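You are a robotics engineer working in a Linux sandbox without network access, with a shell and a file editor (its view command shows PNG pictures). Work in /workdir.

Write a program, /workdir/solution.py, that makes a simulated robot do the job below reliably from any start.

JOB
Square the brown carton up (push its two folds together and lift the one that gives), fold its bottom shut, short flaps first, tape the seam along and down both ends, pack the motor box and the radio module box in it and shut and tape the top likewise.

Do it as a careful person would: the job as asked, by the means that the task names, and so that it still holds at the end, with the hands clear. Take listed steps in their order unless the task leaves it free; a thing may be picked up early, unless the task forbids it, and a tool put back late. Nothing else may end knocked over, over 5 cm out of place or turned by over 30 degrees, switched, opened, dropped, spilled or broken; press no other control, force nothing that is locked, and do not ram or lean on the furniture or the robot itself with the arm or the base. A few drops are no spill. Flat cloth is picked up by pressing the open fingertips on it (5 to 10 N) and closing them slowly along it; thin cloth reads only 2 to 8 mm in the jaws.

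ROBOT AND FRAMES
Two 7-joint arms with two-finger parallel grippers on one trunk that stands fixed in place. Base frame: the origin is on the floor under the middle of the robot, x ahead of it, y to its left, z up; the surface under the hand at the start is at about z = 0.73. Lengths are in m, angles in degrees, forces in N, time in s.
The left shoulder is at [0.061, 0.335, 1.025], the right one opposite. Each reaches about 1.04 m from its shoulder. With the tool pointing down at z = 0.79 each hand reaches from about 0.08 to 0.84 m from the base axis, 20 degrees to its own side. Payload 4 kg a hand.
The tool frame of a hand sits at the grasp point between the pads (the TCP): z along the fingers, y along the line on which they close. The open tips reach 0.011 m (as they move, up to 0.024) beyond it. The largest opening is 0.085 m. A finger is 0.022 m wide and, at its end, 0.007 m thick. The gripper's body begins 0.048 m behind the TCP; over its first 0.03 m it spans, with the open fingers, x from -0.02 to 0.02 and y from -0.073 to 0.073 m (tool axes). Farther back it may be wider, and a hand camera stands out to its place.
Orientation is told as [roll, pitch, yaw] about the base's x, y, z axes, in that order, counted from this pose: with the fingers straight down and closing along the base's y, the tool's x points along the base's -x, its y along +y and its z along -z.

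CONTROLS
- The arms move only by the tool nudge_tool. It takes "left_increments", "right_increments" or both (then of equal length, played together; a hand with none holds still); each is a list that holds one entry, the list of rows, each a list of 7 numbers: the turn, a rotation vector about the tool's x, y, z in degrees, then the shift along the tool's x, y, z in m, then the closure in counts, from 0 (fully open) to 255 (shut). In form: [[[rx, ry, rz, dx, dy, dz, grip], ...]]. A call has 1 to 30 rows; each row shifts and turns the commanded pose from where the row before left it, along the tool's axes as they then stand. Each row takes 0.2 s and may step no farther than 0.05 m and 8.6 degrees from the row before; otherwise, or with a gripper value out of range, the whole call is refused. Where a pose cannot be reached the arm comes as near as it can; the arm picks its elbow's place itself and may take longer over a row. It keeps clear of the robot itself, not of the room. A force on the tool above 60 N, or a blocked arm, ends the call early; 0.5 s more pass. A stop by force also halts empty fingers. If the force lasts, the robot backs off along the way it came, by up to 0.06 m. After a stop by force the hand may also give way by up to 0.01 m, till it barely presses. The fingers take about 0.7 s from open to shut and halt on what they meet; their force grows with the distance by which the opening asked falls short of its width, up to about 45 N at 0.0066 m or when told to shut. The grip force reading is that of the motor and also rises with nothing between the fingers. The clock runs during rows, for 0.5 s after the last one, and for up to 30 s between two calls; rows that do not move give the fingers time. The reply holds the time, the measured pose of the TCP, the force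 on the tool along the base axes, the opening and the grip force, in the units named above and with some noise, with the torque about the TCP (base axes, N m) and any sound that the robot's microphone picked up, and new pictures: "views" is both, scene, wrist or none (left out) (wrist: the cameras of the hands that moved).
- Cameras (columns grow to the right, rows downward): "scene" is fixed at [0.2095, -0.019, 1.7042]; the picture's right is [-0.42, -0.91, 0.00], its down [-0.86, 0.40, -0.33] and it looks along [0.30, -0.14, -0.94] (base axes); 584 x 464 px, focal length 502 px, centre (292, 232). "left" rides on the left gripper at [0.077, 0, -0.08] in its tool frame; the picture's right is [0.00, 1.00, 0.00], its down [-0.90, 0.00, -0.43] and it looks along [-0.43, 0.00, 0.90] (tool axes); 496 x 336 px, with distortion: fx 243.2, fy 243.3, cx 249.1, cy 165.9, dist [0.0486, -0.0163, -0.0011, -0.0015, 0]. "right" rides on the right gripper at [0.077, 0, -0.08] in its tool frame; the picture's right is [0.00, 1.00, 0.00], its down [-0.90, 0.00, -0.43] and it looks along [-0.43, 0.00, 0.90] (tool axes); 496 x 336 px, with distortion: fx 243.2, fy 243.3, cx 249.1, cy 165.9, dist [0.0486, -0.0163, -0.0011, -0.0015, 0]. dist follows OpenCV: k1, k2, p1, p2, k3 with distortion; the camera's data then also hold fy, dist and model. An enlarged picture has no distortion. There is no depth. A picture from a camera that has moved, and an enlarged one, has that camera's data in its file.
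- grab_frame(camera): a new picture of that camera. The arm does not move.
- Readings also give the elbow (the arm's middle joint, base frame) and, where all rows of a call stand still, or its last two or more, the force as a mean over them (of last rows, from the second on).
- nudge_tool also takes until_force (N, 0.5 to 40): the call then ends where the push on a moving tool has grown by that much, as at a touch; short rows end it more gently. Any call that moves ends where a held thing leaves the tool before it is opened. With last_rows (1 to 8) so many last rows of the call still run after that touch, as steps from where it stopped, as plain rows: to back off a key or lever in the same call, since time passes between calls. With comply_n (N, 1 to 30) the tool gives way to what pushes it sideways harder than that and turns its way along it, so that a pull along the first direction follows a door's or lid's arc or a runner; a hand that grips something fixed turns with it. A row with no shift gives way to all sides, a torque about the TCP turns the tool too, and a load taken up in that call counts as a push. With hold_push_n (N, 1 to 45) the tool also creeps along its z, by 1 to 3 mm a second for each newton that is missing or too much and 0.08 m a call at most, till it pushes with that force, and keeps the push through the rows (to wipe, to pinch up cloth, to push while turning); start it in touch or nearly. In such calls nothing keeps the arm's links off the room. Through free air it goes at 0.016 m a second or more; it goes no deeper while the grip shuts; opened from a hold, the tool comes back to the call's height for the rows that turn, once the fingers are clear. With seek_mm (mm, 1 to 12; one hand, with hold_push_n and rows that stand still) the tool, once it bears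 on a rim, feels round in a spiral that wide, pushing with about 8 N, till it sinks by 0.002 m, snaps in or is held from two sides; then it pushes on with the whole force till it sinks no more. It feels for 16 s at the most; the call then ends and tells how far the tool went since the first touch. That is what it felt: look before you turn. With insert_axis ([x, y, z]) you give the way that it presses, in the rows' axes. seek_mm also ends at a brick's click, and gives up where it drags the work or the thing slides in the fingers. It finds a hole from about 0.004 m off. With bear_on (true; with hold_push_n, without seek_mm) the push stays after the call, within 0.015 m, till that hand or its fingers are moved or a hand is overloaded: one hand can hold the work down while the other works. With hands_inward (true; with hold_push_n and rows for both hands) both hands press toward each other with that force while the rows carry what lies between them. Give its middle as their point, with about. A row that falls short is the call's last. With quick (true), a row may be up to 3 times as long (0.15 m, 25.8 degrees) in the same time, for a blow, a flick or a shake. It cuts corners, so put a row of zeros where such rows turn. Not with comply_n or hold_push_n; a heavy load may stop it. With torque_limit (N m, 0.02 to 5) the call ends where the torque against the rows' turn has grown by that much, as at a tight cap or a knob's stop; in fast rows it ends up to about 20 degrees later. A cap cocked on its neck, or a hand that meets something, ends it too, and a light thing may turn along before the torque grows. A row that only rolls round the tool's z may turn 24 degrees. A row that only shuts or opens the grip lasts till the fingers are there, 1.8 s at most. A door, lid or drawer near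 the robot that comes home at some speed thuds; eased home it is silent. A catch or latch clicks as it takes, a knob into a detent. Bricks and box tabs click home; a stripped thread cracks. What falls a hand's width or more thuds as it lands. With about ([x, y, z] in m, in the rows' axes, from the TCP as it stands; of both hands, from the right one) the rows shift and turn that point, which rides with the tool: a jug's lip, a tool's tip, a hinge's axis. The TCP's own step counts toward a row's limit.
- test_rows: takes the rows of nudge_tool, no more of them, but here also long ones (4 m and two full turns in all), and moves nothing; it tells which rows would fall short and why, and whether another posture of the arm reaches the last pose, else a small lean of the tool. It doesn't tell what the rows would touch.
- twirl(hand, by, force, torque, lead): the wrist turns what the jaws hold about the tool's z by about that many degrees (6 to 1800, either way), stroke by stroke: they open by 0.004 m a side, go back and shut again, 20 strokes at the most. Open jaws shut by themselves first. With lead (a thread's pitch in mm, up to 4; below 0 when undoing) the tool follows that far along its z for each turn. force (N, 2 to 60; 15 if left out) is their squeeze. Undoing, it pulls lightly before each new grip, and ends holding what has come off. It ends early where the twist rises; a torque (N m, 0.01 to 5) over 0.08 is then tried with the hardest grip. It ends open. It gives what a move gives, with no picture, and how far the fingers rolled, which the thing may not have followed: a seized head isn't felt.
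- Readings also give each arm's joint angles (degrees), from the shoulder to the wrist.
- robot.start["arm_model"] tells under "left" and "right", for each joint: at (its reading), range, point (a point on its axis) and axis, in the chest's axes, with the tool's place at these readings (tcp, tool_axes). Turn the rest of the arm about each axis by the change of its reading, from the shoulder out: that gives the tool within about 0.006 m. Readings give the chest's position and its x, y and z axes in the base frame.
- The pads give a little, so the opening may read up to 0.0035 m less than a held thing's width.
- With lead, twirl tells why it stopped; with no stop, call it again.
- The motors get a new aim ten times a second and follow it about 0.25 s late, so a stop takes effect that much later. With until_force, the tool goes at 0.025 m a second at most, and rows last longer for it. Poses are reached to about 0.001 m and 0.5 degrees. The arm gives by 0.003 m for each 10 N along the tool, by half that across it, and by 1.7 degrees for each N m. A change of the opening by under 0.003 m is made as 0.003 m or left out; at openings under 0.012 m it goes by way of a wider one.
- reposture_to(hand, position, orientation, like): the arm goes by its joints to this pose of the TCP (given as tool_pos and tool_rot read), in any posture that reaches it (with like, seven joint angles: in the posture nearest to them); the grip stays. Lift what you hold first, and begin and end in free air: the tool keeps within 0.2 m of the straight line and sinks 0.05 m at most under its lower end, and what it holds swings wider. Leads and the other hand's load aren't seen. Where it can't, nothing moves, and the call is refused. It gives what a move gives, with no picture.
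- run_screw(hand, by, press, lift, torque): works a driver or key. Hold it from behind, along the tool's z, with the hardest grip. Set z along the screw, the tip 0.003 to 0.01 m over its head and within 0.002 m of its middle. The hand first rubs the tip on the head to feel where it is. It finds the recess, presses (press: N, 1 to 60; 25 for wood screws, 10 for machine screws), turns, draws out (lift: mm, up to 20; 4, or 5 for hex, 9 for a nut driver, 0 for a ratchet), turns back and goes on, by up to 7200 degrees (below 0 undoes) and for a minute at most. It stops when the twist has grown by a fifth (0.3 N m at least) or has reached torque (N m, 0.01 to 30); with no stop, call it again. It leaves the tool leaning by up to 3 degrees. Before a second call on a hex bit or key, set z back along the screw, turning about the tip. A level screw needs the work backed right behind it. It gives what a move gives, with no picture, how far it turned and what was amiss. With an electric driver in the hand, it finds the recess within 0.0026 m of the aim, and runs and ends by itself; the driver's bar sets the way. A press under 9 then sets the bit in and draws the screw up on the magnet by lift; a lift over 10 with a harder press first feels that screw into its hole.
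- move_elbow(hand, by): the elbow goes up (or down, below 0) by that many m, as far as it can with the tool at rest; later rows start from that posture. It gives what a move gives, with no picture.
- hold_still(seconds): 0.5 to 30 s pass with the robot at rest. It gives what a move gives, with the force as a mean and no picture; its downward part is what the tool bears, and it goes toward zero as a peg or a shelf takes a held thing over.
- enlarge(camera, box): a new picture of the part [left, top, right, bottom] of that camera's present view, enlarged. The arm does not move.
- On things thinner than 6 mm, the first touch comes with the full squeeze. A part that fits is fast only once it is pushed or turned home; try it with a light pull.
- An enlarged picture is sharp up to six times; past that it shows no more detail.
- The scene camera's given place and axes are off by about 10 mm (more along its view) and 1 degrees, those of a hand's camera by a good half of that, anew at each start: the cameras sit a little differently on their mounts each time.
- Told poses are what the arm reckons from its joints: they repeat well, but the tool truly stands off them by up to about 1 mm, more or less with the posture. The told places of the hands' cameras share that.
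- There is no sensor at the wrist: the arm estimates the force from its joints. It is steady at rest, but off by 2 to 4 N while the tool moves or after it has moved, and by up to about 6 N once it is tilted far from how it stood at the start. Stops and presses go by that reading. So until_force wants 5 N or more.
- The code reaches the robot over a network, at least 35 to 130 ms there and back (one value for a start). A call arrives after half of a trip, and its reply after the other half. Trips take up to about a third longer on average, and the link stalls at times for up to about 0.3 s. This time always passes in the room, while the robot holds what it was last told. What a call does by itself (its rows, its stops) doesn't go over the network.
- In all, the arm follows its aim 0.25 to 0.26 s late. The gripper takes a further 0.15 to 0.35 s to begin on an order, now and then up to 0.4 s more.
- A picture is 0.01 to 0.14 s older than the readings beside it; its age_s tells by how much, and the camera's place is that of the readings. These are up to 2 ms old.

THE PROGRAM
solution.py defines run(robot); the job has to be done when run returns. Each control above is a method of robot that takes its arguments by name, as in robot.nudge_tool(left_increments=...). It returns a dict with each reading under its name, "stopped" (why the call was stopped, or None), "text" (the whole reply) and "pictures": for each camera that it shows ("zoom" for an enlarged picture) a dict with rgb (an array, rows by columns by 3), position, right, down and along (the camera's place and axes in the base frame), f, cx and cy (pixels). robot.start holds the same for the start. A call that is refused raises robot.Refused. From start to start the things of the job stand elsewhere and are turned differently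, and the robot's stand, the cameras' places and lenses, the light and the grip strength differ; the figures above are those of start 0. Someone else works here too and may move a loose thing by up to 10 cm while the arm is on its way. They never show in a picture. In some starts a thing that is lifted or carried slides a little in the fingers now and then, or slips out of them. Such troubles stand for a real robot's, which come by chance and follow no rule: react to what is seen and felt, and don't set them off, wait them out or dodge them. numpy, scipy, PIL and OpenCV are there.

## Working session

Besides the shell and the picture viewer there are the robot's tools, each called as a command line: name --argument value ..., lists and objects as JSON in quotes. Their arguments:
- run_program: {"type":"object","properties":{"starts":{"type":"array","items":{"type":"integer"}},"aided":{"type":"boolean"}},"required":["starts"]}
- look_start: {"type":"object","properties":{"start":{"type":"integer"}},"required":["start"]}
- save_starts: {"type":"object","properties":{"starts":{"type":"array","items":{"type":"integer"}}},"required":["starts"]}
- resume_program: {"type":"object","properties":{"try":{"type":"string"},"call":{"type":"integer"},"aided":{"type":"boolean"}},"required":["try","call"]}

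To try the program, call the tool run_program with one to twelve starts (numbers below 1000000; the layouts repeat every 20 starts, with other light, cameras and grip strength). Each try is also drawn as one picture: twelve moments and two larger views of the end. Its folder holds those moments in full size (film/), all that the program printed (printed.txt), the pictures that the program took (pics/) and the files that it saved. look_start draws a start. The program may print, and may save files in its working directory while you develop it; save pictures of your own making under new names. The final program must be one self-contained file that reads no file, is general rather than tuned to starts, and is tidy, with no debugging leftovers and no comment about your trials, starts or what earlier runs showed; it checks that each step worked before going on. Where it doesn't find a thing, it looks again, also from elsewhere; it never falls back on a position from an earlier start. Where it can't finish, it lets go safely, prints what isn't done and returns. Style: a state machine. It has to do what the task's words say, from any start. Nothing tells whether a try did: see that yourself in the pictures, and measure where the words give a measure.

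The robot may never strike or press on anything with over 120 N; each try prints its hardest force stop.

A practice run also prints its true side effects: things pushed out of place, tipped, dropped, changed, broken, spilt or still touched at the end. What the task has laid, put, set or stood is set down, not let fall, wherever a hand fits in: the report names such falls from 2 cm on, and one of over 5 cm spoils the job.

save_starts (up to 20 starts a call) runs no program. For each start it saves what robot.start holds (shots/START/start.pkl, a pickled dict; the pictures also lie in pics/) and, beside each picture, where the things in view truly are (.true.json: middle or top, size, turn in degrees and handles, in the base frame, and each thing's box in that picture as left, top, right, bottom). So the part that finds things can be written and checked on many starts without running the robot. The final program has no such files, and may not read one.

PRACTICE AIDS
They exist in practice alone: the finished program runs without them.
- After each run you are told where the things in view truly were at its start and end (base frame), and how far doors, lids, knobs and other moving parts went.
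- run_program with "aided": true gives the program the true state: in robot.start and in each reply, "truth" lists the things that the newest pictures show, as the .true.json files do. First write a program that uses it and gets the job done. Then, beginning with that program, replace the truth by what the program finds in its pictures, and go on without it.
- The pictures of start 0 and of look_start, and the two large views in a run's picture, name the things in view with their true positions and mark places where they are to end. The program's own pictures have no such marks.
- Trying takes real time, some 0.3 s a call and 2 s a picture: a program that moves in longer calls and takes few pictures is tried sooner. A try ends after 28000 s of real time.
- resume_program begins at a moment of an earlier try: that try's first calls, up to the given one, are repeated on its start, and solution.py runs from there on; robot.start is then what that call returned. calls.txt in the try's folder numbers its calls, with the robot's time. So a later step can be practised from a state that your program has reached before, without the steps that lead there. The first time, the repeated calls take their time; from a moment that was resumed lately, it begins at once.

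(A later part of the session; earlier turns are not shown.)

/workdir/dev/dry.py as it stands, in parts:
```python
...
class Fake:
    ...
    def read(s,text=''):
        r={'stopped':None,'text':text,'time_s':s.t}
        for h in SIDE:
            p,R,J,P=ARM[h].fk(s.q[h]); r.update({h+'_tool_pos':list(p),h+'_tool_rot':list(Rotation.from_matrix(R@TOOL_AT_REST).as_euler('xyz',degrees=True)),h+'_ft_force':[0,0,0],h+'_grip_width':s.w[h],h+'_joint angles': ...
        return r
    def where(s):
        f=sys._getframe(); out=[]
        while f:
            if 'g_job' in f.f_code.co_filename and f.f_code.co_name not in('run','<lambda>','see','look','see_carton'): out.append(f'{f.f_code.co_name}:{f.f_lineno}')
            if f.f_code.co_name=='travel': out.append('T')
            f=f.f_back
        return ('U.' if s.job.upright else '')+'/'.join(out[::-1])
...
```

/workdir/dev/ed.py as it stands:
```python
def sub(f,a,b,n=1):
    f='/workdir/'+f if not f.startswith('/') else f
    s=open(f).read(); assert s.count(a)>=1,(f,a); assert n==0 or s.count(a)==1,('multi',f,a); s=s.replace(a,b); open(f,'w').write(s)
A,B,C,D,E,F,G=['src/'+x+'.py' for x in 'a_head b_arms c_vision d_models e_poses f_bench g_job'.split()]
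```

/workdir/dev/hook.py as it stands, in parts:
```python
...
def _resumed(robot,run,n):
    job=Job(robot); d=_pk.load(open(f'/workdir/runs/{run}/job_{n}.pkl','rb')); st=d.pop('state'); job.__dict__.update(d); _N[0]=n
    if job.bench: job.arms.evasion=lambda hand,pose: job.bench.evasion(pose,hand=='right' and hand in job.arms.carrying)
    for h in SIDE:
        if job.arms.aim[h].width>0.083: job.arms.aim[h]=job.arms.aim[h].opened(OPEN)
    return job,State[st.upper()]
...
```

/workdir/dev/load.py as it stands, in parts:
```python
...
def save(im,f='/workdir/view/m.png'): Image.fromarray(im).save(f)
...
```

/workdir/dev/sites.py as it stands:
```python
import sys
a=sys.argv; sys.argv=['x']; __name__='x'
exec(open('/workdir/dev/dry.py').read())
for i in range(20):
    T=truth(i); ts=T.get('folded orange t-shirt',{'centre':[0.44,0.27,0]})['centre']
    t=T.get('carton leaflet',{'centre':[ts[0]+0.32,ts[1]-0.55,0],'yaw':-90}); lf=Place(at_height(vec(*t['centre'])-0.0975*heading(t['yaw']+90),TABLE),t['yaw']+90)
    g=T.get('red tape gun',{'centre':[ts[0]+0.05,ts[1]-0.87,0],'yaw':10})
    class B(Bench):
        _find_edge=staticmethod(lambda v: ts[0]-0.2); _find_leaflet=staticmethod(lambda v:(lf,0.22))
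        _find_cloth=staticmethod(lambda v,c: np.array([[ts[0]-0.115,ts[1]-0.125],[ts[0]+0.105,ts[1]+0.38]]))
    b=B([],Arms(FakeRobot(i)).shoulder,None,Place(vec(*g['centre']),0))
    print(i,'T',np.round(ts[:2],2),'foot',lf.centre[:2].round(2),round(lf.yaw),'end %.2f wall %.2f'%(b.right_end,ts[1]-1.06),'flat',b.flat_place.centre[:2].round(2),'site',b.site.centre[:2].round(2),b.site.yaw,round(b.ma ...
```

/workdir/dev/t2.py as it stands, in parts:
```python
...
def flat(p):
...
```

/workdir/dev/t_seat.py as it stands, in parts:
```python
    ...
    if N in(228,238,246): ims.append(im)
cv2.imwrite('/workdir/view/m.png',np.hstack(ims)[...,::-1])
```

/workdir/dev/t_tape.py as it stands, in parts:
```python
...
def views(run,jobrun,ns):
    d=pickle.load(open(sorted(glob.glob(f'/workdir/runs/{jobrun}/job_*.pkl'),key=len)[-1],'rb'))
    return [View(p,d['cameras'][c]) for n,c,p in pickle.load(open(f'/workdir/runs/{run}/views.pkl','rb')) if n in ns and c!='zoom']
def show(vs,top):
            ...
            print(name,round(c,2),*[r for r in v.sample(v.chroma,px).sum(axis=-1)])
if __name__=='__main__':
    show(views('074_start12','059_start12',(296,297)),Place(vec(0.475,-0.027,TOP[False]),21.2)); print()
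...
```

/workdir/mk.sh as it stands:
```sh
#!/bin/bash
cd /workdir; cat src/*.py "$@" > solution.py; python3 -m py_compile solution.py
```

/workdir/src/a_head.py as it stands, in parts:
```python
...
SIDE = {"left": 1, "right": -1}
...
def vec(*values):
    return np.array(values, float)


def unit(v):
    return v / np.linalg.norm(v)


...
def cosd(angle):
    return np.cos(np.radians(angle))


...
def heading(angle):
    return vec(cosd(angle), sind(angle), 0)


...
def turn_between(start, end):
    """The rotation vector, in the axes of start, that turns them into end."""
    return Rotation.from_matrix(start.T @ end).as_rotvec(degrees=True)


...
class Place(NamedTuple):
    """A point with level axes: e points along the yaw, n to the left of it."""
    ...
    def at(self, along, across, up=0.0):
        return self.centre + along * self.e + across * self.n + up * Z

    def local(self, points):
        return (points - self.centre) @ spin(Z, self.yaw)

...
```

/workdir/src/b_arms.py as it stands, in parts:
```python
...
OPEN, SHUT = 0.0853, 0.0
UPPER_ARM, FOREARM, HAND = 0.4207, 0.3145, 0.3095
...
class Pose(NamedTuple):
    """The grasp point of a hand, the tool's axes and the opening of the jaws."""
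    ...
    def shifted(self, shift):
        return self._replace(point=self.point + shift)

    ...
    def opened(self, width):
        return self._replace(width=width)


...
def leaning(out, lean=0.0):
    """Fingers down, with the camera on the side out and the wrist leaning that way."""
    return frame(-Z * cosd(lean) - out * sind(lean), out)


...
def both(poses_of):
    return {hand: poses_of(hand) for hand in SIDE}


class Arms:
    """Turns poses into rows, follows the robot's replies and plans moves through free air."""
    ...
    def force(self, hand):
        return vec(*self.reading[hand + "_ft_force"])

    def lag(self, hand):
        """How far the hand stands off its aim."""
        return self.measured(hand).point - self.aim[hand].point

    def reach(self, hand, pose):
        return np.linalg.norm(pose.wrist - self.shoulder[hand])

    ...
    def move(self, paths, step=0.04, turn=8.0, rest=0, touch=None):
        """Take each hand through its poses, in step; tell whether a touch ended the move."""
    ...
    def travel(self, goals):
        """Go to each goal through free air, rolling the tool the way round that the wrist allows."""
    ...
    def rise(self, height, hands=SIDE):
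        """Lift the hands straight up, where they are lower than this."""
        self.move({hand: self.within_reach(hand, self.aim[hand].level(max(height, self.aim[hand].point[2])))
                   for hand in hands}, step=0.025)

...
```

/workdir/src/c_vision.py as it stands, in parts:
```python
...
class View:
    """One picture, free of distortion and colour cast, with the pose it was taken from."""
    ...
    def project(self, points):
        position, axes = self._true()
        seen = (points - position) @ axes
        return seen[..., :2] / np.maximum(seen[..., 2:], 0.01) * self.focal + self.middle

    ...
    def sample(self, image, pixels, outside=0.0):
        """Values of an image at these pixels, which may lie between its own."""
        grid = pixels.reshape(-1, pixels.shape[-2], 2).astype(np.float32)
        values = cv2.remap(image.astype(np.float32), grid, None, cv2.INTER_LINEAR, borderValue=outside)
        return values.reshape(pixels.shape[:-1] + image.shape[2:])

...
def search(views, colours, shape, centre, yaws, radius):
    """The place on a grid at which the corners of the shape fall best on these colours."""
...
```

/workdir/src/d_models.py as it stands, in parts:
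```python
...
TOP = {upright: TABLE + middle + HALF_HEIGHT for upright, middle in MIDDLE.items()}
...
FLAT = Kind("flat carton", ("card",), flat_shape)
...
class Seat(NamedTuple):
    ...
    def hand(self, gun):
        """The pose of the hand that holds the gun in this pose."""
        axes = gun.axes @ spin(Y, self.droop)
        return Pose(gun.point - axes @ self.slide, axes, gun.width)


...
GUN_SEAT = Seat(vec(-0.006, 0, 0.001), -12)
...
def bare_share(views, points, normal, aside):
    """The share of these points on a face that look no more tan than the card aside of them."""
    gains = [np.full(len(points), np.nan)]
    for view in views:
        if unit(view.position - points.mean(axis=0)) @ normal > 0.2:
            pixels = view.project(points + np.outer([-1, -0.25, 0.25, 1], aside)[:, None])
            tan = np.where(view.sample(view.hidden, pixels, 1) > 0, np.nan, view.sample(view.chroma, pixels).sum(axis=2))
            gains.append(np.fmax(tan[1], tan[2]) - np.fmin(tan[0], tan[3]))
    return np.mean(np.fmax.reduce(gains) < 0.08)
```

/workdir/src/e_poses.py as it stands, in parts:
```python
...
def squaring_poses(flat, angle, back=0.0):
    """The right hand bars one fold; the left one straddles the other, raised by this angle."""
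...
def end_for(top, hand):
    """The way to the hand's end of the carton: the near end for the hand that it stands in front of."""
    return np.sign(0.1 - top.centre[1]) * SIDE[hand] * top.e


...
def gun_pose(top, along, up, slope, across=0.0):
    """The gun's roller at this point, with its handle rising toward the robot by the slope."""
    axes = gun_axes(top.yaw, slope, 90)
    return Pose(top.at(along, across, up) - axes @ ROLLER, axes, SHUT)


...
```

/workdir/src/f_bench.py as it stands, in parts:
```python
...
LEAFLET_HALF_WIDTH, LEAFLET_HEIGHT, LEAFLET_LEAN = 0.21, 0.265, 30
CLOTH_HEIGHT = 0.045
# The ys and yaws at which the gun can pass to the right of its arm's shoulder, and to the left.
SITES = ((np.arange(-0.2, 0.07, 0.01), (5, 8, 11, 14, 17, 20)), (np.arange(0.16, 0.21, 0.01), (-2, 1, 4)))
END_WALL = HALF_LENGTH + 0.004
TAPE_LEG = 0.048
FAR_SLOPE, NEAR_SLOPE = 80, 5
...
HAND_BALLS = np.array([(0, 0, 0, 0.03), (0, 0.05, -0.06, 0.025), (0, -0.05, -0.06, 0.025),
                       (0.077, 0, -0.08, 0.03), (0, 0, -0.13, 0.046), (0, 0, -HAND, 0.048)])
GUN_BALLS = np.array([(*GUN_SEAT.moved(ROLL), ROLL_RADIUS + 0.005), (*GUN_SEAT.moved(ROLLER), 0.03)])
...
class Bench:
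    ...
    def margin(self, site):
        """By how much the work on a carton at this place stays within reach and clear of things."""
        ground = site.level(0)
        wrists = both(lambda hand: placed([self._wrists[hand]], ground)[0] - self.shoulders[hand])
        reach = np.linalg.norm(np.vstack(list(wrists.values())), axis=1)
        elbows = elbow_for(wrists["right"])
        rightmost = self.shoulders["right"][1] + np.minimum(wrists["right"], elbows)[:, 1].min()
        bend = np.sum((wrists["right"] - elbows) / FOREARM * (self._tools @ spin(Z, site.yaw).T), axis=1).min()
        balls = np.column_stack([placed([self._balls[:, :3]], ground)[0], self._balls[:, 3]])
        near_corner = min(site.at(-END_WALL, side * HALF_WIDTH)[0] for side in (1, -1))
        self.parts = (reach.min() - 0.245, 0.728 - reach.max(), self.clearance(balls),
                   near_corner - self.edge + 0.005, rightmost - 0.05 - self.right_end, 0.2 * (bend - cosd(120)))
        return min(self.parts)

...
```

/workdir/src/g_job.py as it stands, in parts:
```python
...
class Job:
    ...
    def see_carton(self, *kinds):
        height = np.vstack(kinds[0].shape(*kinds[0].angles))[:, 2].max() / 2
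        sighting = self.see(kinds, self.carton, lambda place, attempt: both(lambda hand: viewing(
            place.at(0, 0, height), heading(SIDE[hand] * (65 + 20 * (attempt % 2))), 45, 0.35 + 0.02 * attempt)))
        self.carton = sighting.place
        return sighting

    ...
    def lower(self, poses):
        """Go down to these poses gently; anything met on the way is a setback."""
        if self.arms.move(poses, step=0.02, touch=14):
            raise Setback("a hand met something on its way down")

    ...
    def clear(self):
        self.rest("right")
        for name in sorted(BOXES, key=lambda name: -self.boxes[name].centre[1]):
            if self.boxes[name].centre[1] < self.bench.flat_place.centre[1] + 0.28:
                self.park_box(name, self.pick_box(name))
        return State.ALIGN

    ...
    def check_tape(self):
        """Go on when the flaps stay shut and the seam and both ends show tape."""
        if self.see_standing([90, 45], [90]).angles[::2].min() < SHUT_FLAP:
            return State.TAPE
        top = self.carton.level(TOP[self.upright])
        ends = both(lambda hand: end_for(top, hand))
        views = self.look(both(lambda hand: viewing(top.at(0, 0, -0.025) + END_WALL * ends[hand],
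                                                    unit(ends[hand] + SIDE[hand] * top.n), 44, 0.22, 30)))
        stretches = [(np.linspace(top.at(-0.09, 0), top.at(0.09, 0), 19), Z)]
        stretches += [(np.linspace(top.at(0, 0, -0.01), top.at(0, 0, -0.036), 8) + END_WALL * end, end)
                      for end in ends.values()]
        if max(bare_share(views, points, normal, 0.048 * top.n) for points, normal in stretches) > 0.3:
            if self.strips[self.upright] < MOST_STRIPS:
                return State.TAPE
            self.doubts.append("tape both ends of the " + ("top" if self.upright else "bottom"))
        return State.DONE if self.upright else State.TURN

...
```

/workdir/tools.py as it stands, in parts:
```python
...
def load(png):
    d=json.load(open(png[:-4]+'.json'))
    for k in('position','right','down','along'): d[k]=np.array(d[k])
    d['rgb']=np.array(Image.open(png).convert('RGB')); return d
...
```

```bash
cd /workdir; cat > dev/t_legs.py <<'E'
import re
exec(open('/workdir/dev/t_tape.py').read().split("if __name__")[0])
from PIL import Image
rows=[]
for run in args:
    L=open(f'/workdir/runs/{run}/log.txt').read().split('\n'); V=pickle.load(open(f'/workdir/runs/{run}/views.pkl','rb'))
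    d=pickle.load(open(sorted(glob.glob(f'/workdir/runs/{run}/job_*.pkl'),key=len)[-1],'rb'))
    for i,l in enumerate(L):
        if l.strip().startswith('bare') and not L[i-1].strip().startswith('bare'):
            m=[re.search(r'\[(\d+)\] saw (\w+) carton \[\s*(\S+)\s+(\S+)\s*\] (\S+)',x) for x in L[:i]]; m=[x for x in m if x][-1]
            N=int(m[1]); up=m[2]=='upright'; top=Place(vec(float(m[3]),float(m[4]),TOP[up]),float(m[5]))
            vs=[View(p,d['cameras'][c]) for n,c,p in V if n>N][:2]; ims=[]
            for s in (1,-1):
                nrm=s*top.e; v=max(vs,key=lambda v:unit(v.position-top.at(s*END_WALL,0,-0.025))@nrm); c=unit(v.position-top.at(s*END_WALL,0,-0.025))@nrm
                P=np.array([[top.at(s*0.1035,a,-dd) for a in np.arange(-0.075,0.075,0.001)] for dd in np.arange(-0.005,0.1,0.001)])
                im=(v.sample(v.rgb,v.project(P))*380).clip(0,255).astype(np.uint8); cv2.putText(im,f'{run[9:]} {N} {c:.2f}',(2,100),0,0.35,(255,255,0)); ims.append(im)
                for k in (45,55): im[k,:8]=255
                o=[]
                for dd in (0.015,0.03,0.075):
                    q=np.log(v.sample(v.rgb,v.project(np.array([[top.at(s*END_WALL,a,-dd-e) for e in (-.003,0,.003)] for a in (-0.048,-0.012,0.012,0.048)]))).mean(axis=1))
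                    o.append((q[1]+q[2]-q[0]-q[3])/2)
                print(run[4:],N,'far ' if s>0 else 'near',f'{c:.2f}',*o)
            rows.append(np.hstack(ims))
while len(rows)%4: rows.append(rows[0]*0)
Image.fromarray(np.vstack([np.hstack(rows[i:i+4]) for i in range(0,len(rows),4)])).resize((1800,int(105*1.5*len(rows)/4))).save('/workdir/view/m.png')
E
python3 dev/t_legs.py 075_start0 075_start7 075_start10 075_start15 075_start18
```

```text
start0 303 far  0.31 [0.58 0.43 0.33] [0.26 0.18 0.19] [-0.03 -0.02 -0.03]
start0 303 near 0.17 [0.36 0.37 0.46] [0.38 0.39 0.49] [ 0.01 -0.02 -0.05]
start0 409 far  0.30 [0.58 0.45 0.33] [0.32 0.23 0.21] [-0.01 -0.02 -0.02]
start0 409 near 0.21 [0.31 0.32 0.4 ] [0.33 0.32 0.41] [0.03 0.03 0.02]
start0 511 far  0.31 [0.56 0.42 0.31] [0.32 0.24 0.23] [-0.02 -0.03 -0.03]
start0 511 near 0.24 [0.27 0.25 0.33] [0.3  0.28 0.36] [ 0.01  0.01 -0.  ]
start0 757 far  0.38 [ 0.12  0.02 -0.05] [ 0.14  0.03 -0.01] [0.14 0.04 0.03]
start0 757 near 0.41 [ 0.11  0.02 -0.  ] [ 0.12  0.03 -0.01] [0.23 0.16 0.18]Traceback (most recent call last):
  File "/workdir/dev/t_legs.py", line 7, in <module>
    d=pickle.load(open(sorted(glob.glob(f'/workdir/runs/{run}/job_*.pkl'),key=len)[-1],'rb'))
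EOFError: Ran out of input
```

View /workdir/view/m.png

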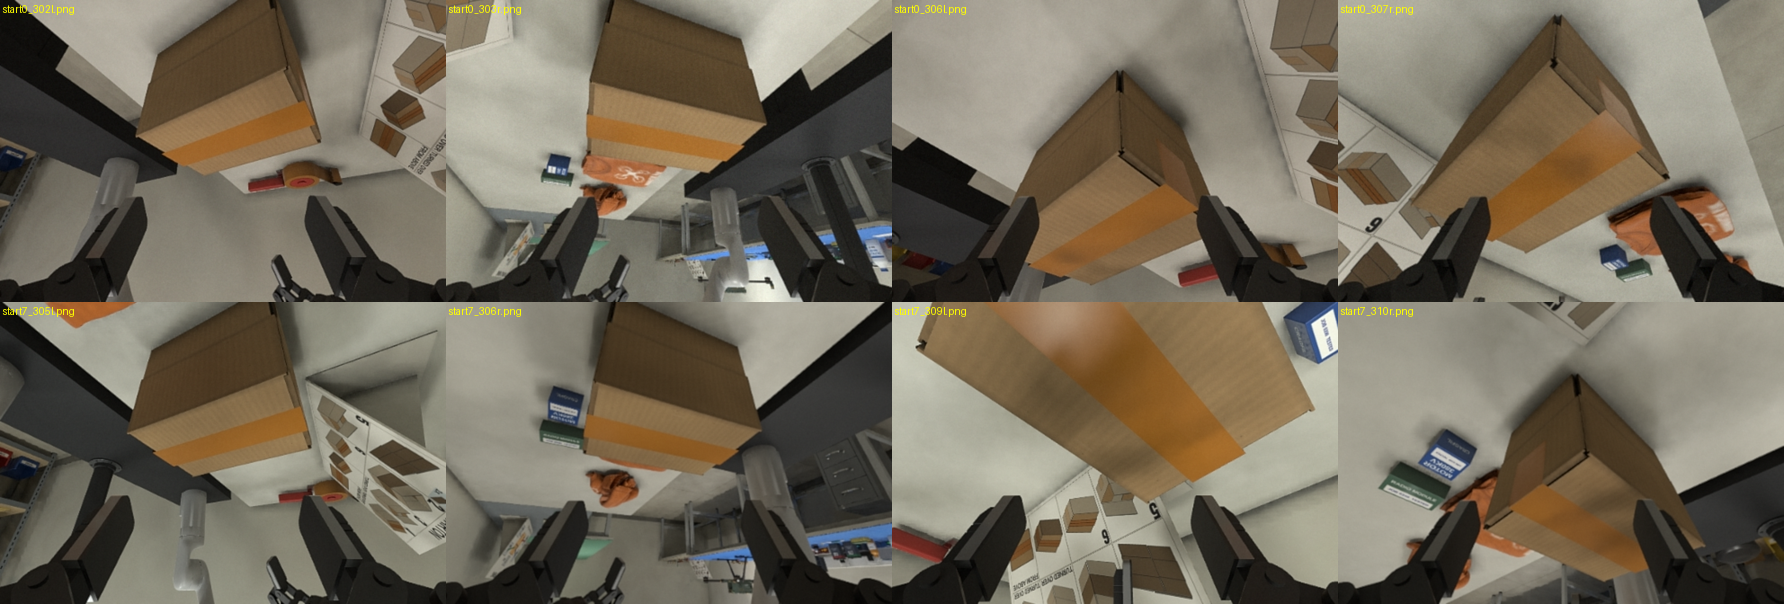

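```bash
cd /workdir; sed -i "s|d=pickle.load(open(sorted(glob.glob(f'/workdir/runs/{run}/job_\*.pkl'),key=len)\[-1\],'rb'))|d=pickle.load(open(sorted((f for f in glob.glob(f'/workdir/runs/{run}/job_*.pkl') if os.path.getsize(f)>3000),key=len)[0],'rb'))|; s/^import re/import re,os/" dev/t_legs.py; ls -la runs/075_start7/job_*.pkl | awk '$5==0' | wc -l; python3 dev/t_legs.py 075_start0 075_start7 075_start10 075_start15 075_start18 | tail -n +9
```

```text
13
start7 306 far  0.40 [0.18 0.08 0.07] [0.19 0.11 0.12] [-0.    0.   -0.01]
start7 306 near -0.31 [nan nan nan] [nan nan nan] [nan nan nan]
start7 556 far  0.36 [0.2  0.12 0.15] [0.22 0.15 0.2 ] [0.21 0.16 0.22]
start7 556 near 0.05 [inf inf inf] [inf inf inf] [inf inf inf]
start7 657 far  0.33 [0.21 0.15 0.22] [0.24 0.19 0.27] [0.23 0.18 0.27]
start7 657 near 0.09 [inf inf inf] [inf inf inf] [inf inf inf]
start7 774 far  0.40 [0.17 0.08 0.06] [0.18 0.09 0.1 ] [0.17 0.11 0.13]
start7 774 near 0.03 [inf inf inf] [inf inf inf] [inf inf inf]
start10 274 far  0.49 [ 0.13 -0.02 -0.2 ] [ 0.11 -0.04 -0.22] [-0.01 -0.02 -0.03]
start10 274 near 0.26 [0.21 0.16 0.17] [0.23 0.18 0.22] [0.02 0.01 0.  ]
start10 373 far  0.49 [ 0.15 -0.   -0.18] [ 0.13 -0.02 -0.19] [0.   0.01 0.  ]
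start10 373 near 0.28 [0.19 0.12 0.12] [0.23 0.16 0.18] [0.03 0.04 0.03]
start10 474 far  0.49 [ 0.17  0.02 -0.14] [ 0.13 -0.02 -0.18] [-0.   -0.01  0.  ]
start10 474 near 0.31 [0.19 0.1  0.06] [0.2  0.13 0.12] [0.05 0.06 0.06]
start10 719 far  0.50 [ 0.09 -0.06 -0.24] [ 0.09 -0.05 -0.23] [ 0.09 -0.04 -0.15]
start10 719 near 0.45 [ 0.17  0.03 -0.1 ] [ 0.14  0.02 -0.08] [0.18 0.08 0.01]
start15 322 far  0.49 [ 0.11 -0.02 -0.19] [ 0.11 -0.03 -0.17] [-0.01 -0.   -0.  ]
start15 322 near 0.30 [0.19 0.09 0.03] [0.19 0.11 0.07] [0.01 0.03 0.03]
start15 576 far  0.50 [ 0.09 -0.06 -0.24] [ 0.11 -0.04 -0.19] [ 0.13  0.01 -0.09]
start15 576 near 0.49 [ 0.17  0.   -0.27] [ 0.16  0.01 -0.22] [0.19 0.12 0.07]
start18 284 far  0.45 [ 0.12 -0.03 -0.22] [ 0.12 -0.01 -0.14] [-0.04 -0.03 -0.04]
start18 284 near 0.08 [0.24 0.22 0.25] [0.25 0.21 0.25] [-0.1  -0.16 -0.25]
start18 523 far  0.49 [ 0.09 -0.04 -0.16] [ 0.1  -0.04 -0.13] [ 0.1  -0.02 -0.09]
start18 523 near 0.34 [0.2  0.1  0.05] [0.21 0.12 0.11] [0.24 0.18 0.2 ]/workdir/dev/t_legs.py:20: RuntimeWarning: divide by zero encountered in log
  q=np.log(v.sample(v.rgb,v.project(np.array([[top.at(s*END_WALL,a,-dd-e) for e in (-.003,0,.003)] for a in (-0.048,-0.012,0.012,0.048)]))).mean(axis=1))
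/workdir/dev/t_legs.py:21: RuntimeWarning: invalid value encountered in subtract
  o.append((q[1]+q[2]-q[0]-q[3])/2)
```

View /workdir/view/m.png

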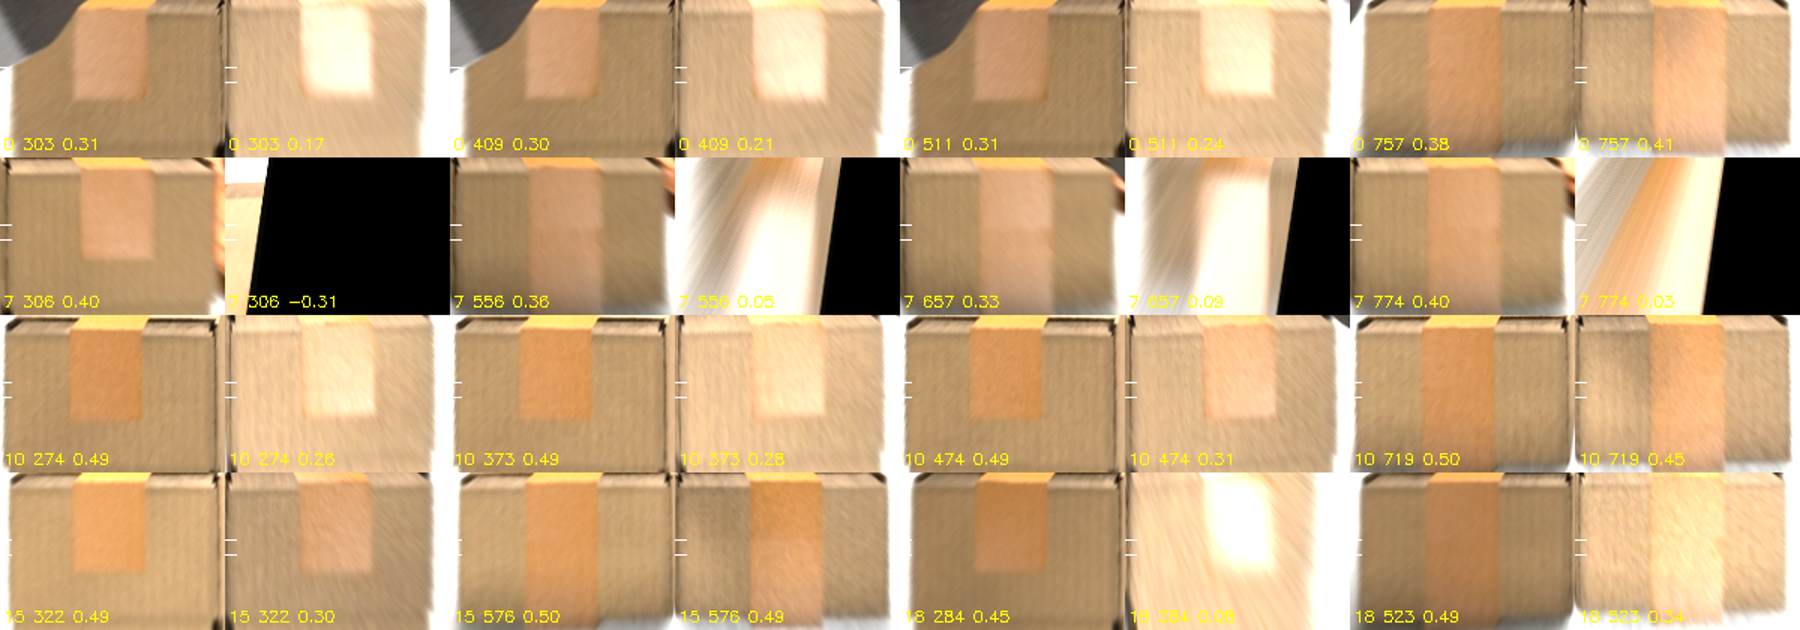

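```bash
cd /workdir; grep -E "site|saw upturned" runs/075_start1/log.txt | head -5 | cut -c1-220; cat > dev/x.py <<'E'
def experiment(robot):
    a=Arms(robot); print(robot.start['chest position'],robot.start['arm_model']['right']['point'][:3])
    def near(x,y,yaw,z,up=0,slope=NEAR_SLOPE): return GUN_SEAT.hand(gun_pose(Place(vec(x,y,z),yaw),-0.125,up,slope)).opened(0.02)
    a.travel({'left':Pose(vec(0.45,0.37,1.06),leaning(heading(-30)),OPEN)})
    a.travel({'right':near(0.56,-0.05,14,0.95)}); a.move({'right':near(0.56,-0.05,14,0.9)}); print(a.reading['right_joint angles'])
    res=[]
    for z in (TOP[False],):
      for yaw in (5,11,17,23,29):
        for y in (-0.2,-0.15,-0.1,-0.05,0,0.05):
            xs=np.arange(0.56,0.32,-0.01); last=a.aim['right']; rows=[]
            for x in xs:
                p=near(x,y,yaw,z); rows.append(turn_between(last.axes,p.axes).tolist()+((p.point-last.point)@last.axes).tolist()+[195]); last=p
            t=robot._r.test_rows(right_increments=[rows])['text']; m=re.search(r'row (\d+): ([^;]*)',t)
            if not res: print(t)
            x=xs[int(m[1])-1] if m else 0; p=near(x,y,yaw,z); res.append((z,yaw,y,x,m and m[2])); print(yaw,y,round(x,2),p.point,p.wrist,round(a.reach('right',p),3),m and m[2][:40])
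    _pk.dump(res,open('res.pkl','wb'))
E
./mk.sh dev/hook.py dev/x.py
```

```text
   edge 0.194 leaflet [ 0.621 -0.235] -8 0.213 cloth [0.281 0.19  0.498 0.695] flat [ 0.46 -0.07] site [ 0.42 -0.14] 14 0.014
   [151] saw upturned carton [ 0.417 -0.139] 13.5 [ 1.  0. -0.  2.] q=0.90 moved 3 err [0.4 1.5] 1.5 BBF0 BTF0 BW88 FBF0 FTF0 LBF0 LTF0 LW92 RBF0 RTF0 RW92 (0.8s)
   [171] saw upturned carton [ 0.424 -0.14 ] 11.8 [-1. 60. -2. 61.] q=0.85 moved 6 err [ 0.2 -1.2] -1.2 BBF0 BTF0 BW91 FBF-2 FTF0 LBF57 LTF0 LW89 RBF60 RTF0 RW89 (3.1s)
   [189] saw upturned carton [ 0.423 -0.139] 12.0 [41. 70. 40. 70.] q=0.92 moved 1 err [ 0.  -0.1] -0.0 BBF40 BTF-0 BW90 FBF39 FTF1 LBF86 LTF0 LW90 RBF86 RTF0 RW90 (1.8s)
   [259] saw upturned carton [ 0.437 -0.146] 22.9 [90. 74. 45. 70.] q=0.13 moved 16 err [-48.6 -18. ] 0.9 BBF90 BTF1 BW90 FBF90 FTF0 LBF90 LTF0 LW90 RBF90 RW90 (3.2s)
```

run_program --starts '[9]' --aided true

```text
start 9: the program ran to its end; ended at 18 s after 39 calls; force stops 0; side effects: none; picture: runs/076_start9/film.png
truly, at the start (base frame, m): brown carton middle [0.475, 0.038, 0.732], turned -99.0 degrees; motor box middle [0.573, 0.195, 0.75], turned -92.0 degrees; brown carton inside top [0.434, 0.045, 0.803], turned -99.0 degrees; radio module box middle [0.464, 0.263, 0.746], turned -168.0 degrees; folded orange t-shirt middle [0.54, 0.468, 0.761], turned -89.0 degrees; brown carton back wall middle [0.452, -0.1, 0.741], turned to 178.0 degrees (shut 90.0, open 0.0); brown carton back bottom flap middle [0.369, -0.086, 0.741], turned to 0.0 degrees (shut 90.0, open 0.0); brown carton back top flap middle [0.535, -0.114, 0.741], turned to 0.0 degrees (shut 90.0, open 0.0); folded orange t-shirt middle [0.543, 0.472, 0.74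], turned -91.0 degrees; brown carton right bottom flap middle [0.368, -0.117, 0.734], turned to -0.0 degrees (shut 90.0, open 0.0); brown carton left wall middle [0.48, 0.068, 0.738], turned to 2.0 degrees (shut 90.0, open 0.0); brown carton front bottom flap middle [0.392, 0.052, 0.732], turned to 0.0 degrees (shut 90.0, open 0.0); brown carton front top flap middle [0.558, 0.024, 0.732], turned to 0.0 degrees (shut 90.0, open 0.0); brown carton left bottom flap middle [0.401, 0.081, 0.738], turned to 0.0 degrees (shut 90.0, open 0.0); brown carton left top flap middle [0.559, 0.055, 0.738], turned to 0.0 degrees (shut 90.0, open 0.0)
truly, at the end (base frame, m): brown carton middle [0.475, 0.038, 0.732], turned -99.0 degrees; motor box middle [0.573, 0.195, 0.75], turned -92.0 degrees; brown carton inside top [0.434, 0.045, 0.803], turned -99.0 degrees; radio module box middle [0.464, 0.263, 0.746], turned -168.0 degrees; brown carton back bottom flap middle [0.369, -0.086, 0.741], turned to 0.0 degrees (shut 90.0, open 0.0); brown carton right bottom flap middle [0.368, -0.117, 0.734], turned to -0.0 degrees (shut 90.0, open 0.0); brown carton back wall middle [0.452, -0.1, 0.741], turned to 178.0 degrees (shut 90.0, open 0.0); brown carton front bottom flap middle [0.392, 0.052, 0.732], turned to 0.0 degrees (shut 90.0, open 0.0); brown carton left bottom flap middle [0.401, 0.081, 0.738], turned to 0.0 degrees (shut 90.0, open 0.0); folded orange t-shirt middle [0.54, 0.468, 0.761], turned -89.0 degrees; brown carton back top flap middle [0.535, -0.114, 0.741], turned to 0.0 degrees (shut 90.0, open 0.0); brown carton left wall middle [0.48, 0.068, 0.738], turned to 2.0 degrees (shut 90.0, open 0.0); brown carton front top flap middle [0.558, 0.024, 0.732], turned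 to 0.0 degrees (shut 90.0, open 0.0); brown carton left top flap middle [0.559, 0.055, 0.738], turned to 0.0 degrees (shut 90.0, open 0.0)
truly, parts that move: brown carton back wall turns from 90 (shut) to 0 (open) degrees: 178 at the start, 178 to 178 on the way, 178 at the end; brown carton back bottom flap turns from 90 (shut) to 0 (open) degrees: 0 at the start, 0 to 0 on the way, 0 at the end; brown carton back top flap turns from 90 (shut) to 0 (open) degrees: 0 at the start, 0 to 0 on the way, 0 at the end; brown carton right bottom flap turns from 90 (shut) to 0 (open) degrees: -0 at the start, -0 to -0 on the way, -0 at the end; brown carton left wall turns from 90 (shut) to 0 (open) degrees: 2 at the start, 2 to 2 on the way, 2 at the end; brown carton front bottom flap turns from 90 (shut) to 0 (open) degrees: 0 at the start, 0 to 0 on the way, 0 at the end; brown carton front top flap turns from 90 (shut) to 0 (open) degrees: 0 at the start, 0 to 0 on the way, 0 at the end; brown carton left bottom flap turns from 90 (shut) to 0 (open) degrees: 0 at the start, 0 to 0 on the way, 0 at the end
```

```bash
cd /workdir; cat runs/076_start9/log.txt | cut -c1-400
```

```text
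[-0.0, 0.0001, 1.0247] [[0.06, -0.33, -0.1284], [0.0615, -0.3352, 0.0], [0.1401, -0.3194, 0.1946]]
[-15.0, 56.9, -3.8, 124.0, -51.3, 88.4, 83.9]
right hand would fall short: row 13, 14, 15, 16, 17, 18, 19, 20, 21, 22, 23, 24, 25 (row 13: the arm would meet the robot's body; short by 0.005 m and 0.0 degrees; no clear posture reaches the last pose from here)
5 -0.2 0.44 [ 0.137 -0.226  0.949] [ 0.228 -0.522  0.943] 0.263 the arm would meet the robot's body
5 -0.15 0.44 [ 0.137 -0.176  0.949] [ 0.228 -0.472  0.943] 0.23 joint 4 at its end (1 is at the shoulder
5 -0.1 0.47 [ 0.167 -0.126  0.949] [ 0.258 -0.422  0.943] 0.23 joint 4 at its end (1 is at the shoulder
5 -0.05 0.49 [ 0.187 -0.076  0.949] [ 0.278 -0.372  0.943] 0.234 joint 4 at its end (1 is at the shoulder
5 0 0.49 [ 0.187 -0.026  0.949] [ 0.278 -0.322  0.943] 0.231 joint 4 at its end (1 is at the shoulder
5 0.05 0.48 [0.177 0.024 0.949] [ 0.268 -0.272  0.943] 0.23 joint 4 at its end (1 is at the shoulder
11 -0.2 0.41 [ 0.112 -0.258  0.949] [ 0.232 -0.543  0.943] 0.281 the arm would meet the robot's body
11 -0.15 0.42 [ 0.122 -0.208  0.949] [ 0.242 -0.493  0.943] 0.253 the arm would meet the robot's body
11 -0.1 0.43 [ 0.132 -0.158  0.949] [ 0.252 -0.443  0.943] 0.234 joint 4 at its end (1 is at the shoulder
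11 -0.05 0.45 [ 0.152 -0.108  0.949] [ 0.272 -0.393  0.943] 0.233 joint 4 at its end (1 is at the shoulder
11 0 0.46 [ 0.162 -0.058  0.949] [ 0.282 -0.343  0.943] 0.236 joint 4 at its end (1 is at the shoulder
11 0.05 0.45 [ 0.152 -0.008  0.949] [ 0.272 -0.293  0.943] 0.23 joint 4 at its end (1 is at the shoulder
17 -0.2 0.4 [ 0.109 -0.289  0.949] [ 0.259 -0.559  0.943] 0.31 the arm would meet the robot's body
17 -0.15 0.4 [ 0.109 -0.239  0.949] [ 0.259 -0.509  0.943] 0.276 the arm would meet the robot's body
17 -0.1 0.39 [ 0.099 -0.189  0.949] [ 0.249 -0.459  0.943] 0.239 the arm would meet the robot's body
17 -0.05 0.41 [ 0.119 -0.139  0.949] [ 0.269 -0.409  0.943] 0.235 joint 4 at its end (1 is at the shoulder
17 0 0.42 [ 0.129 -0.089  0.949] [ 0.279 -0.359  0.943] 0.234 joint 4 at its end (1 is at the shoulder
17 0.05 0.42 [ 0.129 -0.039  0.949] [ 0.279 -0.309  0.943] 0.234 joint 4 at its end (1 is at the shoulder
23 -0.2 0.41 [ 0.13  -0.318  0.949] [ 0.308 -0.572  0.943] 0.351 the arm would meet the robot's body
23 -0.15 0.38 [ 0.1   -0.268  0.949] [ 0.278 -0.522  0.943] 0.297 the arm would meet the robot's body
23 -0.1 0.38 [ 0.1   -0.218  0.949] [ 0.278 -0.472  0.943] 0.268 the arm would meet the robot's body
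23 -0.05 0.36 [ 0.08  -0.168  0.949] [ 0.258 -0.422  0.943] 0.229 joint 4 at its end (1 is at the shoulder
23 0 0.38 [ 0.1   -0.118  0.949] [ 0.278 -0.372  0.943] 0.234 joint 4 at its end (1 is at the shoulder
23 0.05 0.38 [ 0.1   -0.068  0.949] [ 0.278 -0.322  0.943] 0.231 joint 4 at its end (1 is at the shoulder
29 -0.2 0.4 [ 0.134 -0.347  0.949] [ 0.337 -0.581  0.943] 0.378 the arm would meet the robot's body
29 -0.15 0.38 [ 0.114 -0.297  0.949] [ 0.317 -0.531  0.943] 0.332 the arm would meet the robot's body
29 -0.1 0.36 [ 0.094 -0.247  0.949] [ 0.297 -0.481  0.943] 0.289 the arm would meet the robot's body
29 -0.05 0.35 [ 0.084 -0.197  0.949] [ 0.287 -0.431  0.943] 0.258 the arm would meet the robot's body
29 0 0.34 [ 0.074 -0.147  0.949] [ 0.277 -0.381  0.943] 0.235 joint 4 at its end (1 is at the shoulder
29 0.05 0.34 [ 0.074 -0.097  0.949] [ 0.277 -0.331  0.943] 0.23 joint 4 at its end (1 is at the shoulder
```

```bash
cd /workdir; python3 - <<'E'
exec(open('/workdir/dev/ed.py').read())
sub(F,"(0.077, 0, -0.08, 0.03), (0, 0, -0.13, 0.046), (0, 0, -HAND, 0.048)])","(0.077, 0, -0.08, 0.03), (0, 0, -0.09, 0.046), (0, 0, -0.13, 0.046), (0, 0, -HAND, 0.048)])")
sub(F,"CLOTH_HEIGHT = 0.045\n","CLOTH_HEIGHT = 0.045\nSHOULDER_RADIUS = 0.065\n")
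sub(F,"(5, 8, 11, 14, 17, 20))","range(5, 27, 3))")
sub(F,"""rightmost - 0.05 - self.right_end, 0.2 * (bend - cosd(120)))""","""rightmost - 0.05 - self.right_end, 0.2 * (bend - cosd(120)),
                   np.min(np.linalg.norm((balls[:, :3] - self.shoulders["right"])[:, :2], axis=1) - balls[:, 3]) - SHOULDER_RADIUS)""")
sub(F,"TAPE_LEG = 0.048","TAPE_LEG = 0.045")
sub(D,'''look no more tan than the card aside of them."""
    gains = [np.full(len(points), np.nan)]
    for view in views:
        if unit(view.position - points.mean(axis=0)) @ normal > 0.2:
            pixels = view.project(points + np.outer([-1, -0.25, 0.25, 1], aside)[:, None])
            tan = np.where(view.sample(view.hidden, pixels, 1) > 0, np.nan, view.sample(view.chroma, pixels).sum(axis=2))
            gains.append(np.fmax(tan[1], tan[2]) - np.fmin(tan[0], tan[3]))
    return np.mean(np.fmax.reduce(gains) < 0.08)''','''look no more red than the card aside of them."""
    gains = [np.full(len(points), np.nan)]
    for view in views:
        if unit(view.position - points.mean(axis=0)) @ normal > 0.12:
            pixels = view.project(points + np.outer([-1, -0.25, 0.25, 1], aside)[:, None])
            red = view.sample(view.chroma[..., 0] + np.log(view.light) / 2, pixels)
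            gains.append(vec(-0.5, 0.5, 0.5, -0.5) @ np.where(view.sample(view.hidden, pixels, 1) > 0, np.nan, red))
    return np.mean(np.fmax.reduce(gains) < 0.05)''')
sub(G,"ends = both(lambda hand: end_for(top, hand))","ends = both(lambda hand: SIDE[hand] * top.e)")
E
sed -i 's/near far clear edge wall J6/near far clear edge wall J6 body/' dev/sites.py; python3 dev/sites.py | sed 's/.*site//' | cat -n | awk '{$1=$1-1;print}'
```

```text
0 [ 0.5 -0.14] 5 0.03 near far clear edge wall J6 body [ 32. 70. 38. 105. 144. 30. 73.]
1 [ 0.44 -0.14] 11 0.012 near far clear edge wall J6 body [ 16. 100. 12. 140. 41. 22. 15.]
2 [ 0.49 -0.02] 14 0.032 near far clear edge wall J6 body [ 37. 59. 32. 37. 146. 41. 114.]
3 [ 0.45 -0.14] 11 0.022 near far clear edge wall J6 body [ 25. 89. 27. 150. 38. 22. 26.]
4 [ 0.47 -0.07] 14 0.03 near far clear edge wall J6 body [ 30. 71. 32. 117. 123. 31. 74.]
5 [ 0.46 -0.05] 17 0.03 near far clear edge wall J6 body [ 37. 63. 30. 105. 98. 30. 81.]
6 [ 0.48 -0.04] 14 0.029 near far clear edge wall J6 body [ 35. 62. 29. 177. 57. 37. 100.]
7 [0.42 0.17] 4 0.002 near far clear edge wall J6 body [ 4. 153. 2. 126. 309. 29. 123.]
8 [ 0.45 -0.14] 11 0.021 near far clear edge wall J6 body [ 26. 88. 21. 100. 166. 21. 27.]
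9 [0.49 0.06] 14 0.037 near far clear edge wall J6 body [ 40. 60. 38. 37. 128. 58. 160.]
10 [ 0.47 -0.07] 14 0.03 near far clear edge wall J6 body [ 36. 65. 32. 67. 176. 30. 79.]
11 [ 0.47 -0.07] 14 0.03 near far clear edge wall J6 body [ 36. 65. 32. 67. 159. 30. 80.]
12 [0.48 0.03] 14 0.03 near far clear edge wall J6 body [ 30. 67. 32. 77. 65. 52. 143.]
13 [ 0.48 -0.02] 14 0.032 near far clear edge wall J6 body [ 32. 64. 32. 77. 74. 41. 111.]
14 [0.46 0.06] 17 0.029 near far clear edge wall J6 body [ 29. 69. 33. 105. 134. 54. 148.]
15 [ 0.49 -0.07] 14 0.029 near far clear edge wall J6 body [ 54. 45. 32. 37. 148. 29. 98.]
16 [0.48 0.06] 14 0.031 near far clear edge wall J6 body [ 31. 70. 38. 127. 64. 58. 150.]
17 [ 0.48 -0.02] 14 0.032 near far clear edge wall J6 body [ 34. 62. 32. 77. 90. 41. 112.]
18 [ 0.43 -0.12] 14 0.02 near far clear edge wall J6 body [ 21. 94. 20. 127. 156. 22. 21.]
19 [ 0.48 -0.03] 14 0.029 near far clear edge wall J6 body [ 29. 68. 38. 77. 113. 39. 101.]
```

```bash
cd /workdir; awk '/square the carton/{f=1} f{print} /fold the short/{exit}' runs/075_start7/log.txt | cut -c1-230; cat src/*.py | head -0; sed -n 1385,1396p <(cat bak/src_075/*.py) | cut -c1-140; grep -n "^10[0-3] \|^9[7-9] " runs/075_start7/calls.txt | cut -c1-200
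```

```text
square the carton up
   [88] t=132 [17, 25, -5, 115, -18, 40, -77] [40, 27, 15, 111, -31, 44, -73]
   [91] saw flat carton [0.384 0.028] -91.3 [] q=0.92 moved 1 err [-0.4  0.8] -0.3  (0.4s)
      [96] confirm flat carton 327/328
      [99] square l lag [ 4. 21.  3.] F [ 1. 42.  2.] r lag [ -3. -24.  -2.] F [ -1. -44.   2.]
      [101] stop: stopped in row 6 (left hand): the arm was blocked (hand on something outside); the commanded pose is now the measured one
      at [('square', 1393), ('_move2', 1690), ('move', 246)] (array([0.402, 0.114, 0.936]), [12, 17, -17, 110, -3, 46, -20]) (array([ 0.379, -0.175,  0.753]), [11, 37, -5, 129, -41, 12, -69])
setback: an arm was stopped: stopped in row 6 (left hand): the arm was blocked (hand on something outside); the commanded pose is now the measured one
      [102] heard: thud
square the carton up
   [109] t=169 [-15, 12, -12, 90, 2, 77, 33] [0, 11, 7, 91, -1, 77, 37]
   [113] saw flat carton [0.394 0.044] -92.2 [] q=0.92 moved 19 err [-0.1  1.3] -0.2  (0.4s)
      [118] confirm flat carton 346/348
      [121] square l lag [ 5. 22.  1.] F [ 2. 42.  3.] r lag [ -2. -24.  -2.] F [ -4. -44.   5.]
      [123] square l lag [ 1. -1.  5.] F [0. 1. 9.] r lag [ 1.  1. -1.] F [ 0. -5. -3.]
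      [125] stop: stopped in row 7 (left hand): the held thing left the tool; the commanded pose is now the measured one
      [126] square l lag [-0. -3.  5.] F [-2. -2. 10.]
      [127] stop: stopped in row 5 (left hand): the held thing left the tool; the commanded pose is now the measured one
stand the carton bottom up
   [130] t=218 [21, 17, -15, 98, -14, 54, -25] [-33, 10, -7, 108, -21, 71, -57]
   [138] saw opened carton [ 0.392 -0.016] -2.4 [87.] q=0.95 moved 39 err [-0.6 -0.7] 0.6 BBF-0 BTF0 BW93 FBF1 FTF0 LBF-0 LTF-0 LW87 RBF1 RTF0 RW87 (0.5s)
      [146] carry_carton l lag [1. 4. 1.] F [2. 7. 3.] r lag [-1. -3.  1.] F [ -2. -12.  -2.]
      [154] carry_carton l lag [ 1.  6. -1.] F [5. 8. 1.] r lag [ 0. -5.  1.] F [ -4. -12.  -0.]
fold the short flaps
        ready = squaring_poses(flat, shear, back=0.014)
        arms.rise(ready["left"].point[2] + 0.1)
        arms.travel(both(lambda hand: ready[hand].shifted(0.1 * Z)))
        self.confirm(sighting)
        self.lower(both(lambda hand: ready[hand].shifted(0.008 * Z * (shear > 0))))
        arms.move(squaring_poses(flat, shear), step=0.003, rest=2)
        if not shear:
            arms.move(paths_of([squaring_poses(flat, angle) for angle in (0.3, 0.6, 1, 1.5, 2, 3, 4, 5, 6)]), rest=2)
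        arms.move(paths_of([squaring_poses(flat, angle) for angle in np.linspace(max(shear, 7), 88, 44 - shear // 2 + 1)]), rest=2)
        away = squaring_poses(flat, 88, back=0.02)["right"]
        arms.move({"right": [away, away.shifted(0.1 * Z + 0.05 * flat.e), away.shifted(0.15 * Z + 0.2 * flat.e)]})
        arms.move({"left": lifting([*range(90, 131, 2), *range(131, 140)])}, rest=3)
97:97 142.6 s nudge_tool
98:98 144.6 s nudge_tool
99:99 147.3 s nudge_tool
100:100 154.4 s nudge_tool
101:101 155.9 s nudge_tool
102:102 158.6 s nudge_tool
103:103 161.2 s nudge_tool
```

```bash
cd /workdir; cat > dev/x.py <<'E'
def experiment(robot):
    job,st=_resumed(robot,'075_start7',88); arms=job.arms
    sighting=job.see_carton(FLAT); flat=job.carton
    def show(tag):
        F=[arms.force(h).round(0) for h in SIDE]; _FRESH.clear(); robot.grab_frame(camera='scene')
        t=_T['brown carton']; lw=[v['now'] for k,v in _T.items() if k in('brown carton left wall',) and k in _FRESH]+[180-v['now'] for k,v in _T.items() if k in('brown carton back wall',) and k in _FRESH]
        print(tag,'shear',lw,'front',(1000*flat.local(vec(*t['centre']))).round(1),t.get('yaw'),'F',*F,'lag',*[(1000*arms.lag(h)).round(1) for h in SIDE])
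    ready=squaring_poses(flat,0,back=0.014)
    arms.rise(ready["left"].point[2]+0.1); arms.travel(both(lambda hand: ready[hand].shifted(0.1*Z))); job.lower(ready)
    arms.move(squaring_poses(flat,0),step=0.003,rest=2); show(0)
    for a in (0.6,1,1.5,2,3,4,5,6,7,8,10,12,15,20,30,40):
        arms.move(squaring_poses(flat,a),rest=2); show(a)
E
./mk.sh dev/hook.py dev/x.py
```

```text
(no output)
```

resume_program --try "075_start7" --call 88 --aided true

```text
start 7: the program ran to its end; ended at 165 s after 41 calls; force stops 0; side effects: carton is still touched; carton back is still touched; carton left is still touched; picture: runs/077_start7/film.png
truly, at the start (base frame, m): brown carton middle [0.328, -0.105, 0.732], turned -97.0 degrees; motor box middle [0.464, 0.113, 0.75], turned 70.0 degrees; brown carton inside top [0.286, -0.1, 0.803], turned -97.0 degrees; radio module box middle [0.311, 0.097, 0.746], turned -174.0 degrees; carton leaflet middle [0.645, -0.132, 0.863], turned -89.0 degrees; brown carton back top flap middle [0.395, -0.254, 0.741], turned to 0.0 degrees (shut 90.0, open 0.0); brown carton front top flap middle [0.411, -0.115, 0.732], turned to 0.0 degrees (shut 90.0, open 0.0); brown carton back wall middle [0.311, -0.244, 0.741], turned to 178.0 degrees (shut 90.0, open 0.0); brown carton left top flap middle [0.411, -0.085, 0.738], turned to 0.0 degrees (shut 90.0, open 0.0); folded orange t-shirt middle [0.39, 0.418, 0.761], turned -89.0 degrees; folded orange t-shirt middle [0.393, 0.422, 0.74], turned -91.0 degrees; brown carton left wall middle [0.332, -0.075, 0.738], turned to 2.0 degrees (shut 90.0, open 0.0); red tape gun middle [0.518, -0.494, 0.759], turned -7.0 degrees; brown carton back bottom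 flap middle [0.228, -0.234, 0.741], turned to 0.0 degrees (shut 90.0, open 0.0); brown carton front bottom flap middle [0.245, -0.095, 0.732], turned to 0.0 degrees (shut 90.0, open 0.0); brown carton left bottom flap middle [0.252, -0.066, 0.738], turned to 0.0 degrees (shut 90.0, open 0.0)
truly, at the end (base frame, m): brown carton middle [0.386, 0.078, 0.793], turned -92.0 degrees; brown carton inside top [0.342, 0.035, 0.85], turned -92.0 degrees; radio module box middle [0.571, 0.458, 0.746], turned -180.0 degrees; brown carton left wall middle [0.386, 0.086, 0.859], turned to 39.2 degrees (shut 90.0, open 0.0); brown carton right wall middle [0.381, -0.073, 0.734], turned to 39.2 degrees (shut 90.0, open 0.0); brown carton left top flap middle [0.466, 0.083, 0.859], turned to 0.0 degrees (shut 90.0, open 0.0); brown carton left bottom flap middle [0.306, 0.088, 0.859], turned to 0.0 degrees (shut 90.0, open 0.0); brown carton back wall middle [0.382, -0.065, 0.8], turned to 140.8 degrees (shut 90.0, open 0.0); brown carton right top flap middle [0.461, -0.075, 0.734], turned to 0.0 degrees (shut 90.0, open 0.0); brown carton right bottom flap middle [0.302, -0.071, 0.734], turned to 0.0 degrees (shut 90.0, open 0.0); brown carton back top flap middle [0.465, -0.067, 0.8], turned to 0.0 degrees (shut 90.0, open 0.0); brown carton back bottom flap middle [0.298, -0.062, 0.8], turned to 0.0 degrees (shut 90.0, open 0.0); brown carton front top flap middle [0.469, 0.075, 0.793], turned to 0.1 degrees (shut 90.0, open 0.0); brown carton front bottom flap middle [0.302, 0.08, 0.793], turned to 0.1 degrees (shut 90.0, open 0.0); carton leaflet middle [0.645, -0.132, 0.863], turned -89.0 degrees; folded orange t-shirt middle [0.39, 0.418, 0.761], turned -89.0 degrees
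truly, parts that move: brown carton back top flap turns from 90 (shut) to 0 (open) degrees: 0 at the start, 0 to 0 on the way, 0 at the end; brown carton front top flap turns from 90 (shut) to 0 (open) degrees: 0 at the start, 0 to 0.1 on the way, 0.1 at the end; brown carton back wall turns from 90 (shut) to 0 (open) degrees: 178 at the start, 140.8 to 178 on the way, 140.8 at the end; brown carton left top flap turns from 90 (shut) to 0 (open) degrees: 0 at the start, 0 to 0 on the way, 0 at the end; brown carton left wall turns from 90 (shut) to 0 (open) degrees: 2 at the start, 2 to 39.2 on the way, 39.2 at the end; brown carton back bottom flap turns from 90 (shut) to 0 (open) degrees: 0 at the start, 0 to 0 on the way, 0 at the end; brown carton front bottom flap turns from 90 (shut) to 0 (open) degrees: 0 at the start, 0 to 0.1 on the way, 0.1 at the end; brown carton left bottom flap turns from 90 (shut) to 0 (open) degrees: 0 at the start, 0 to 0 on the way, 0 at the end
```

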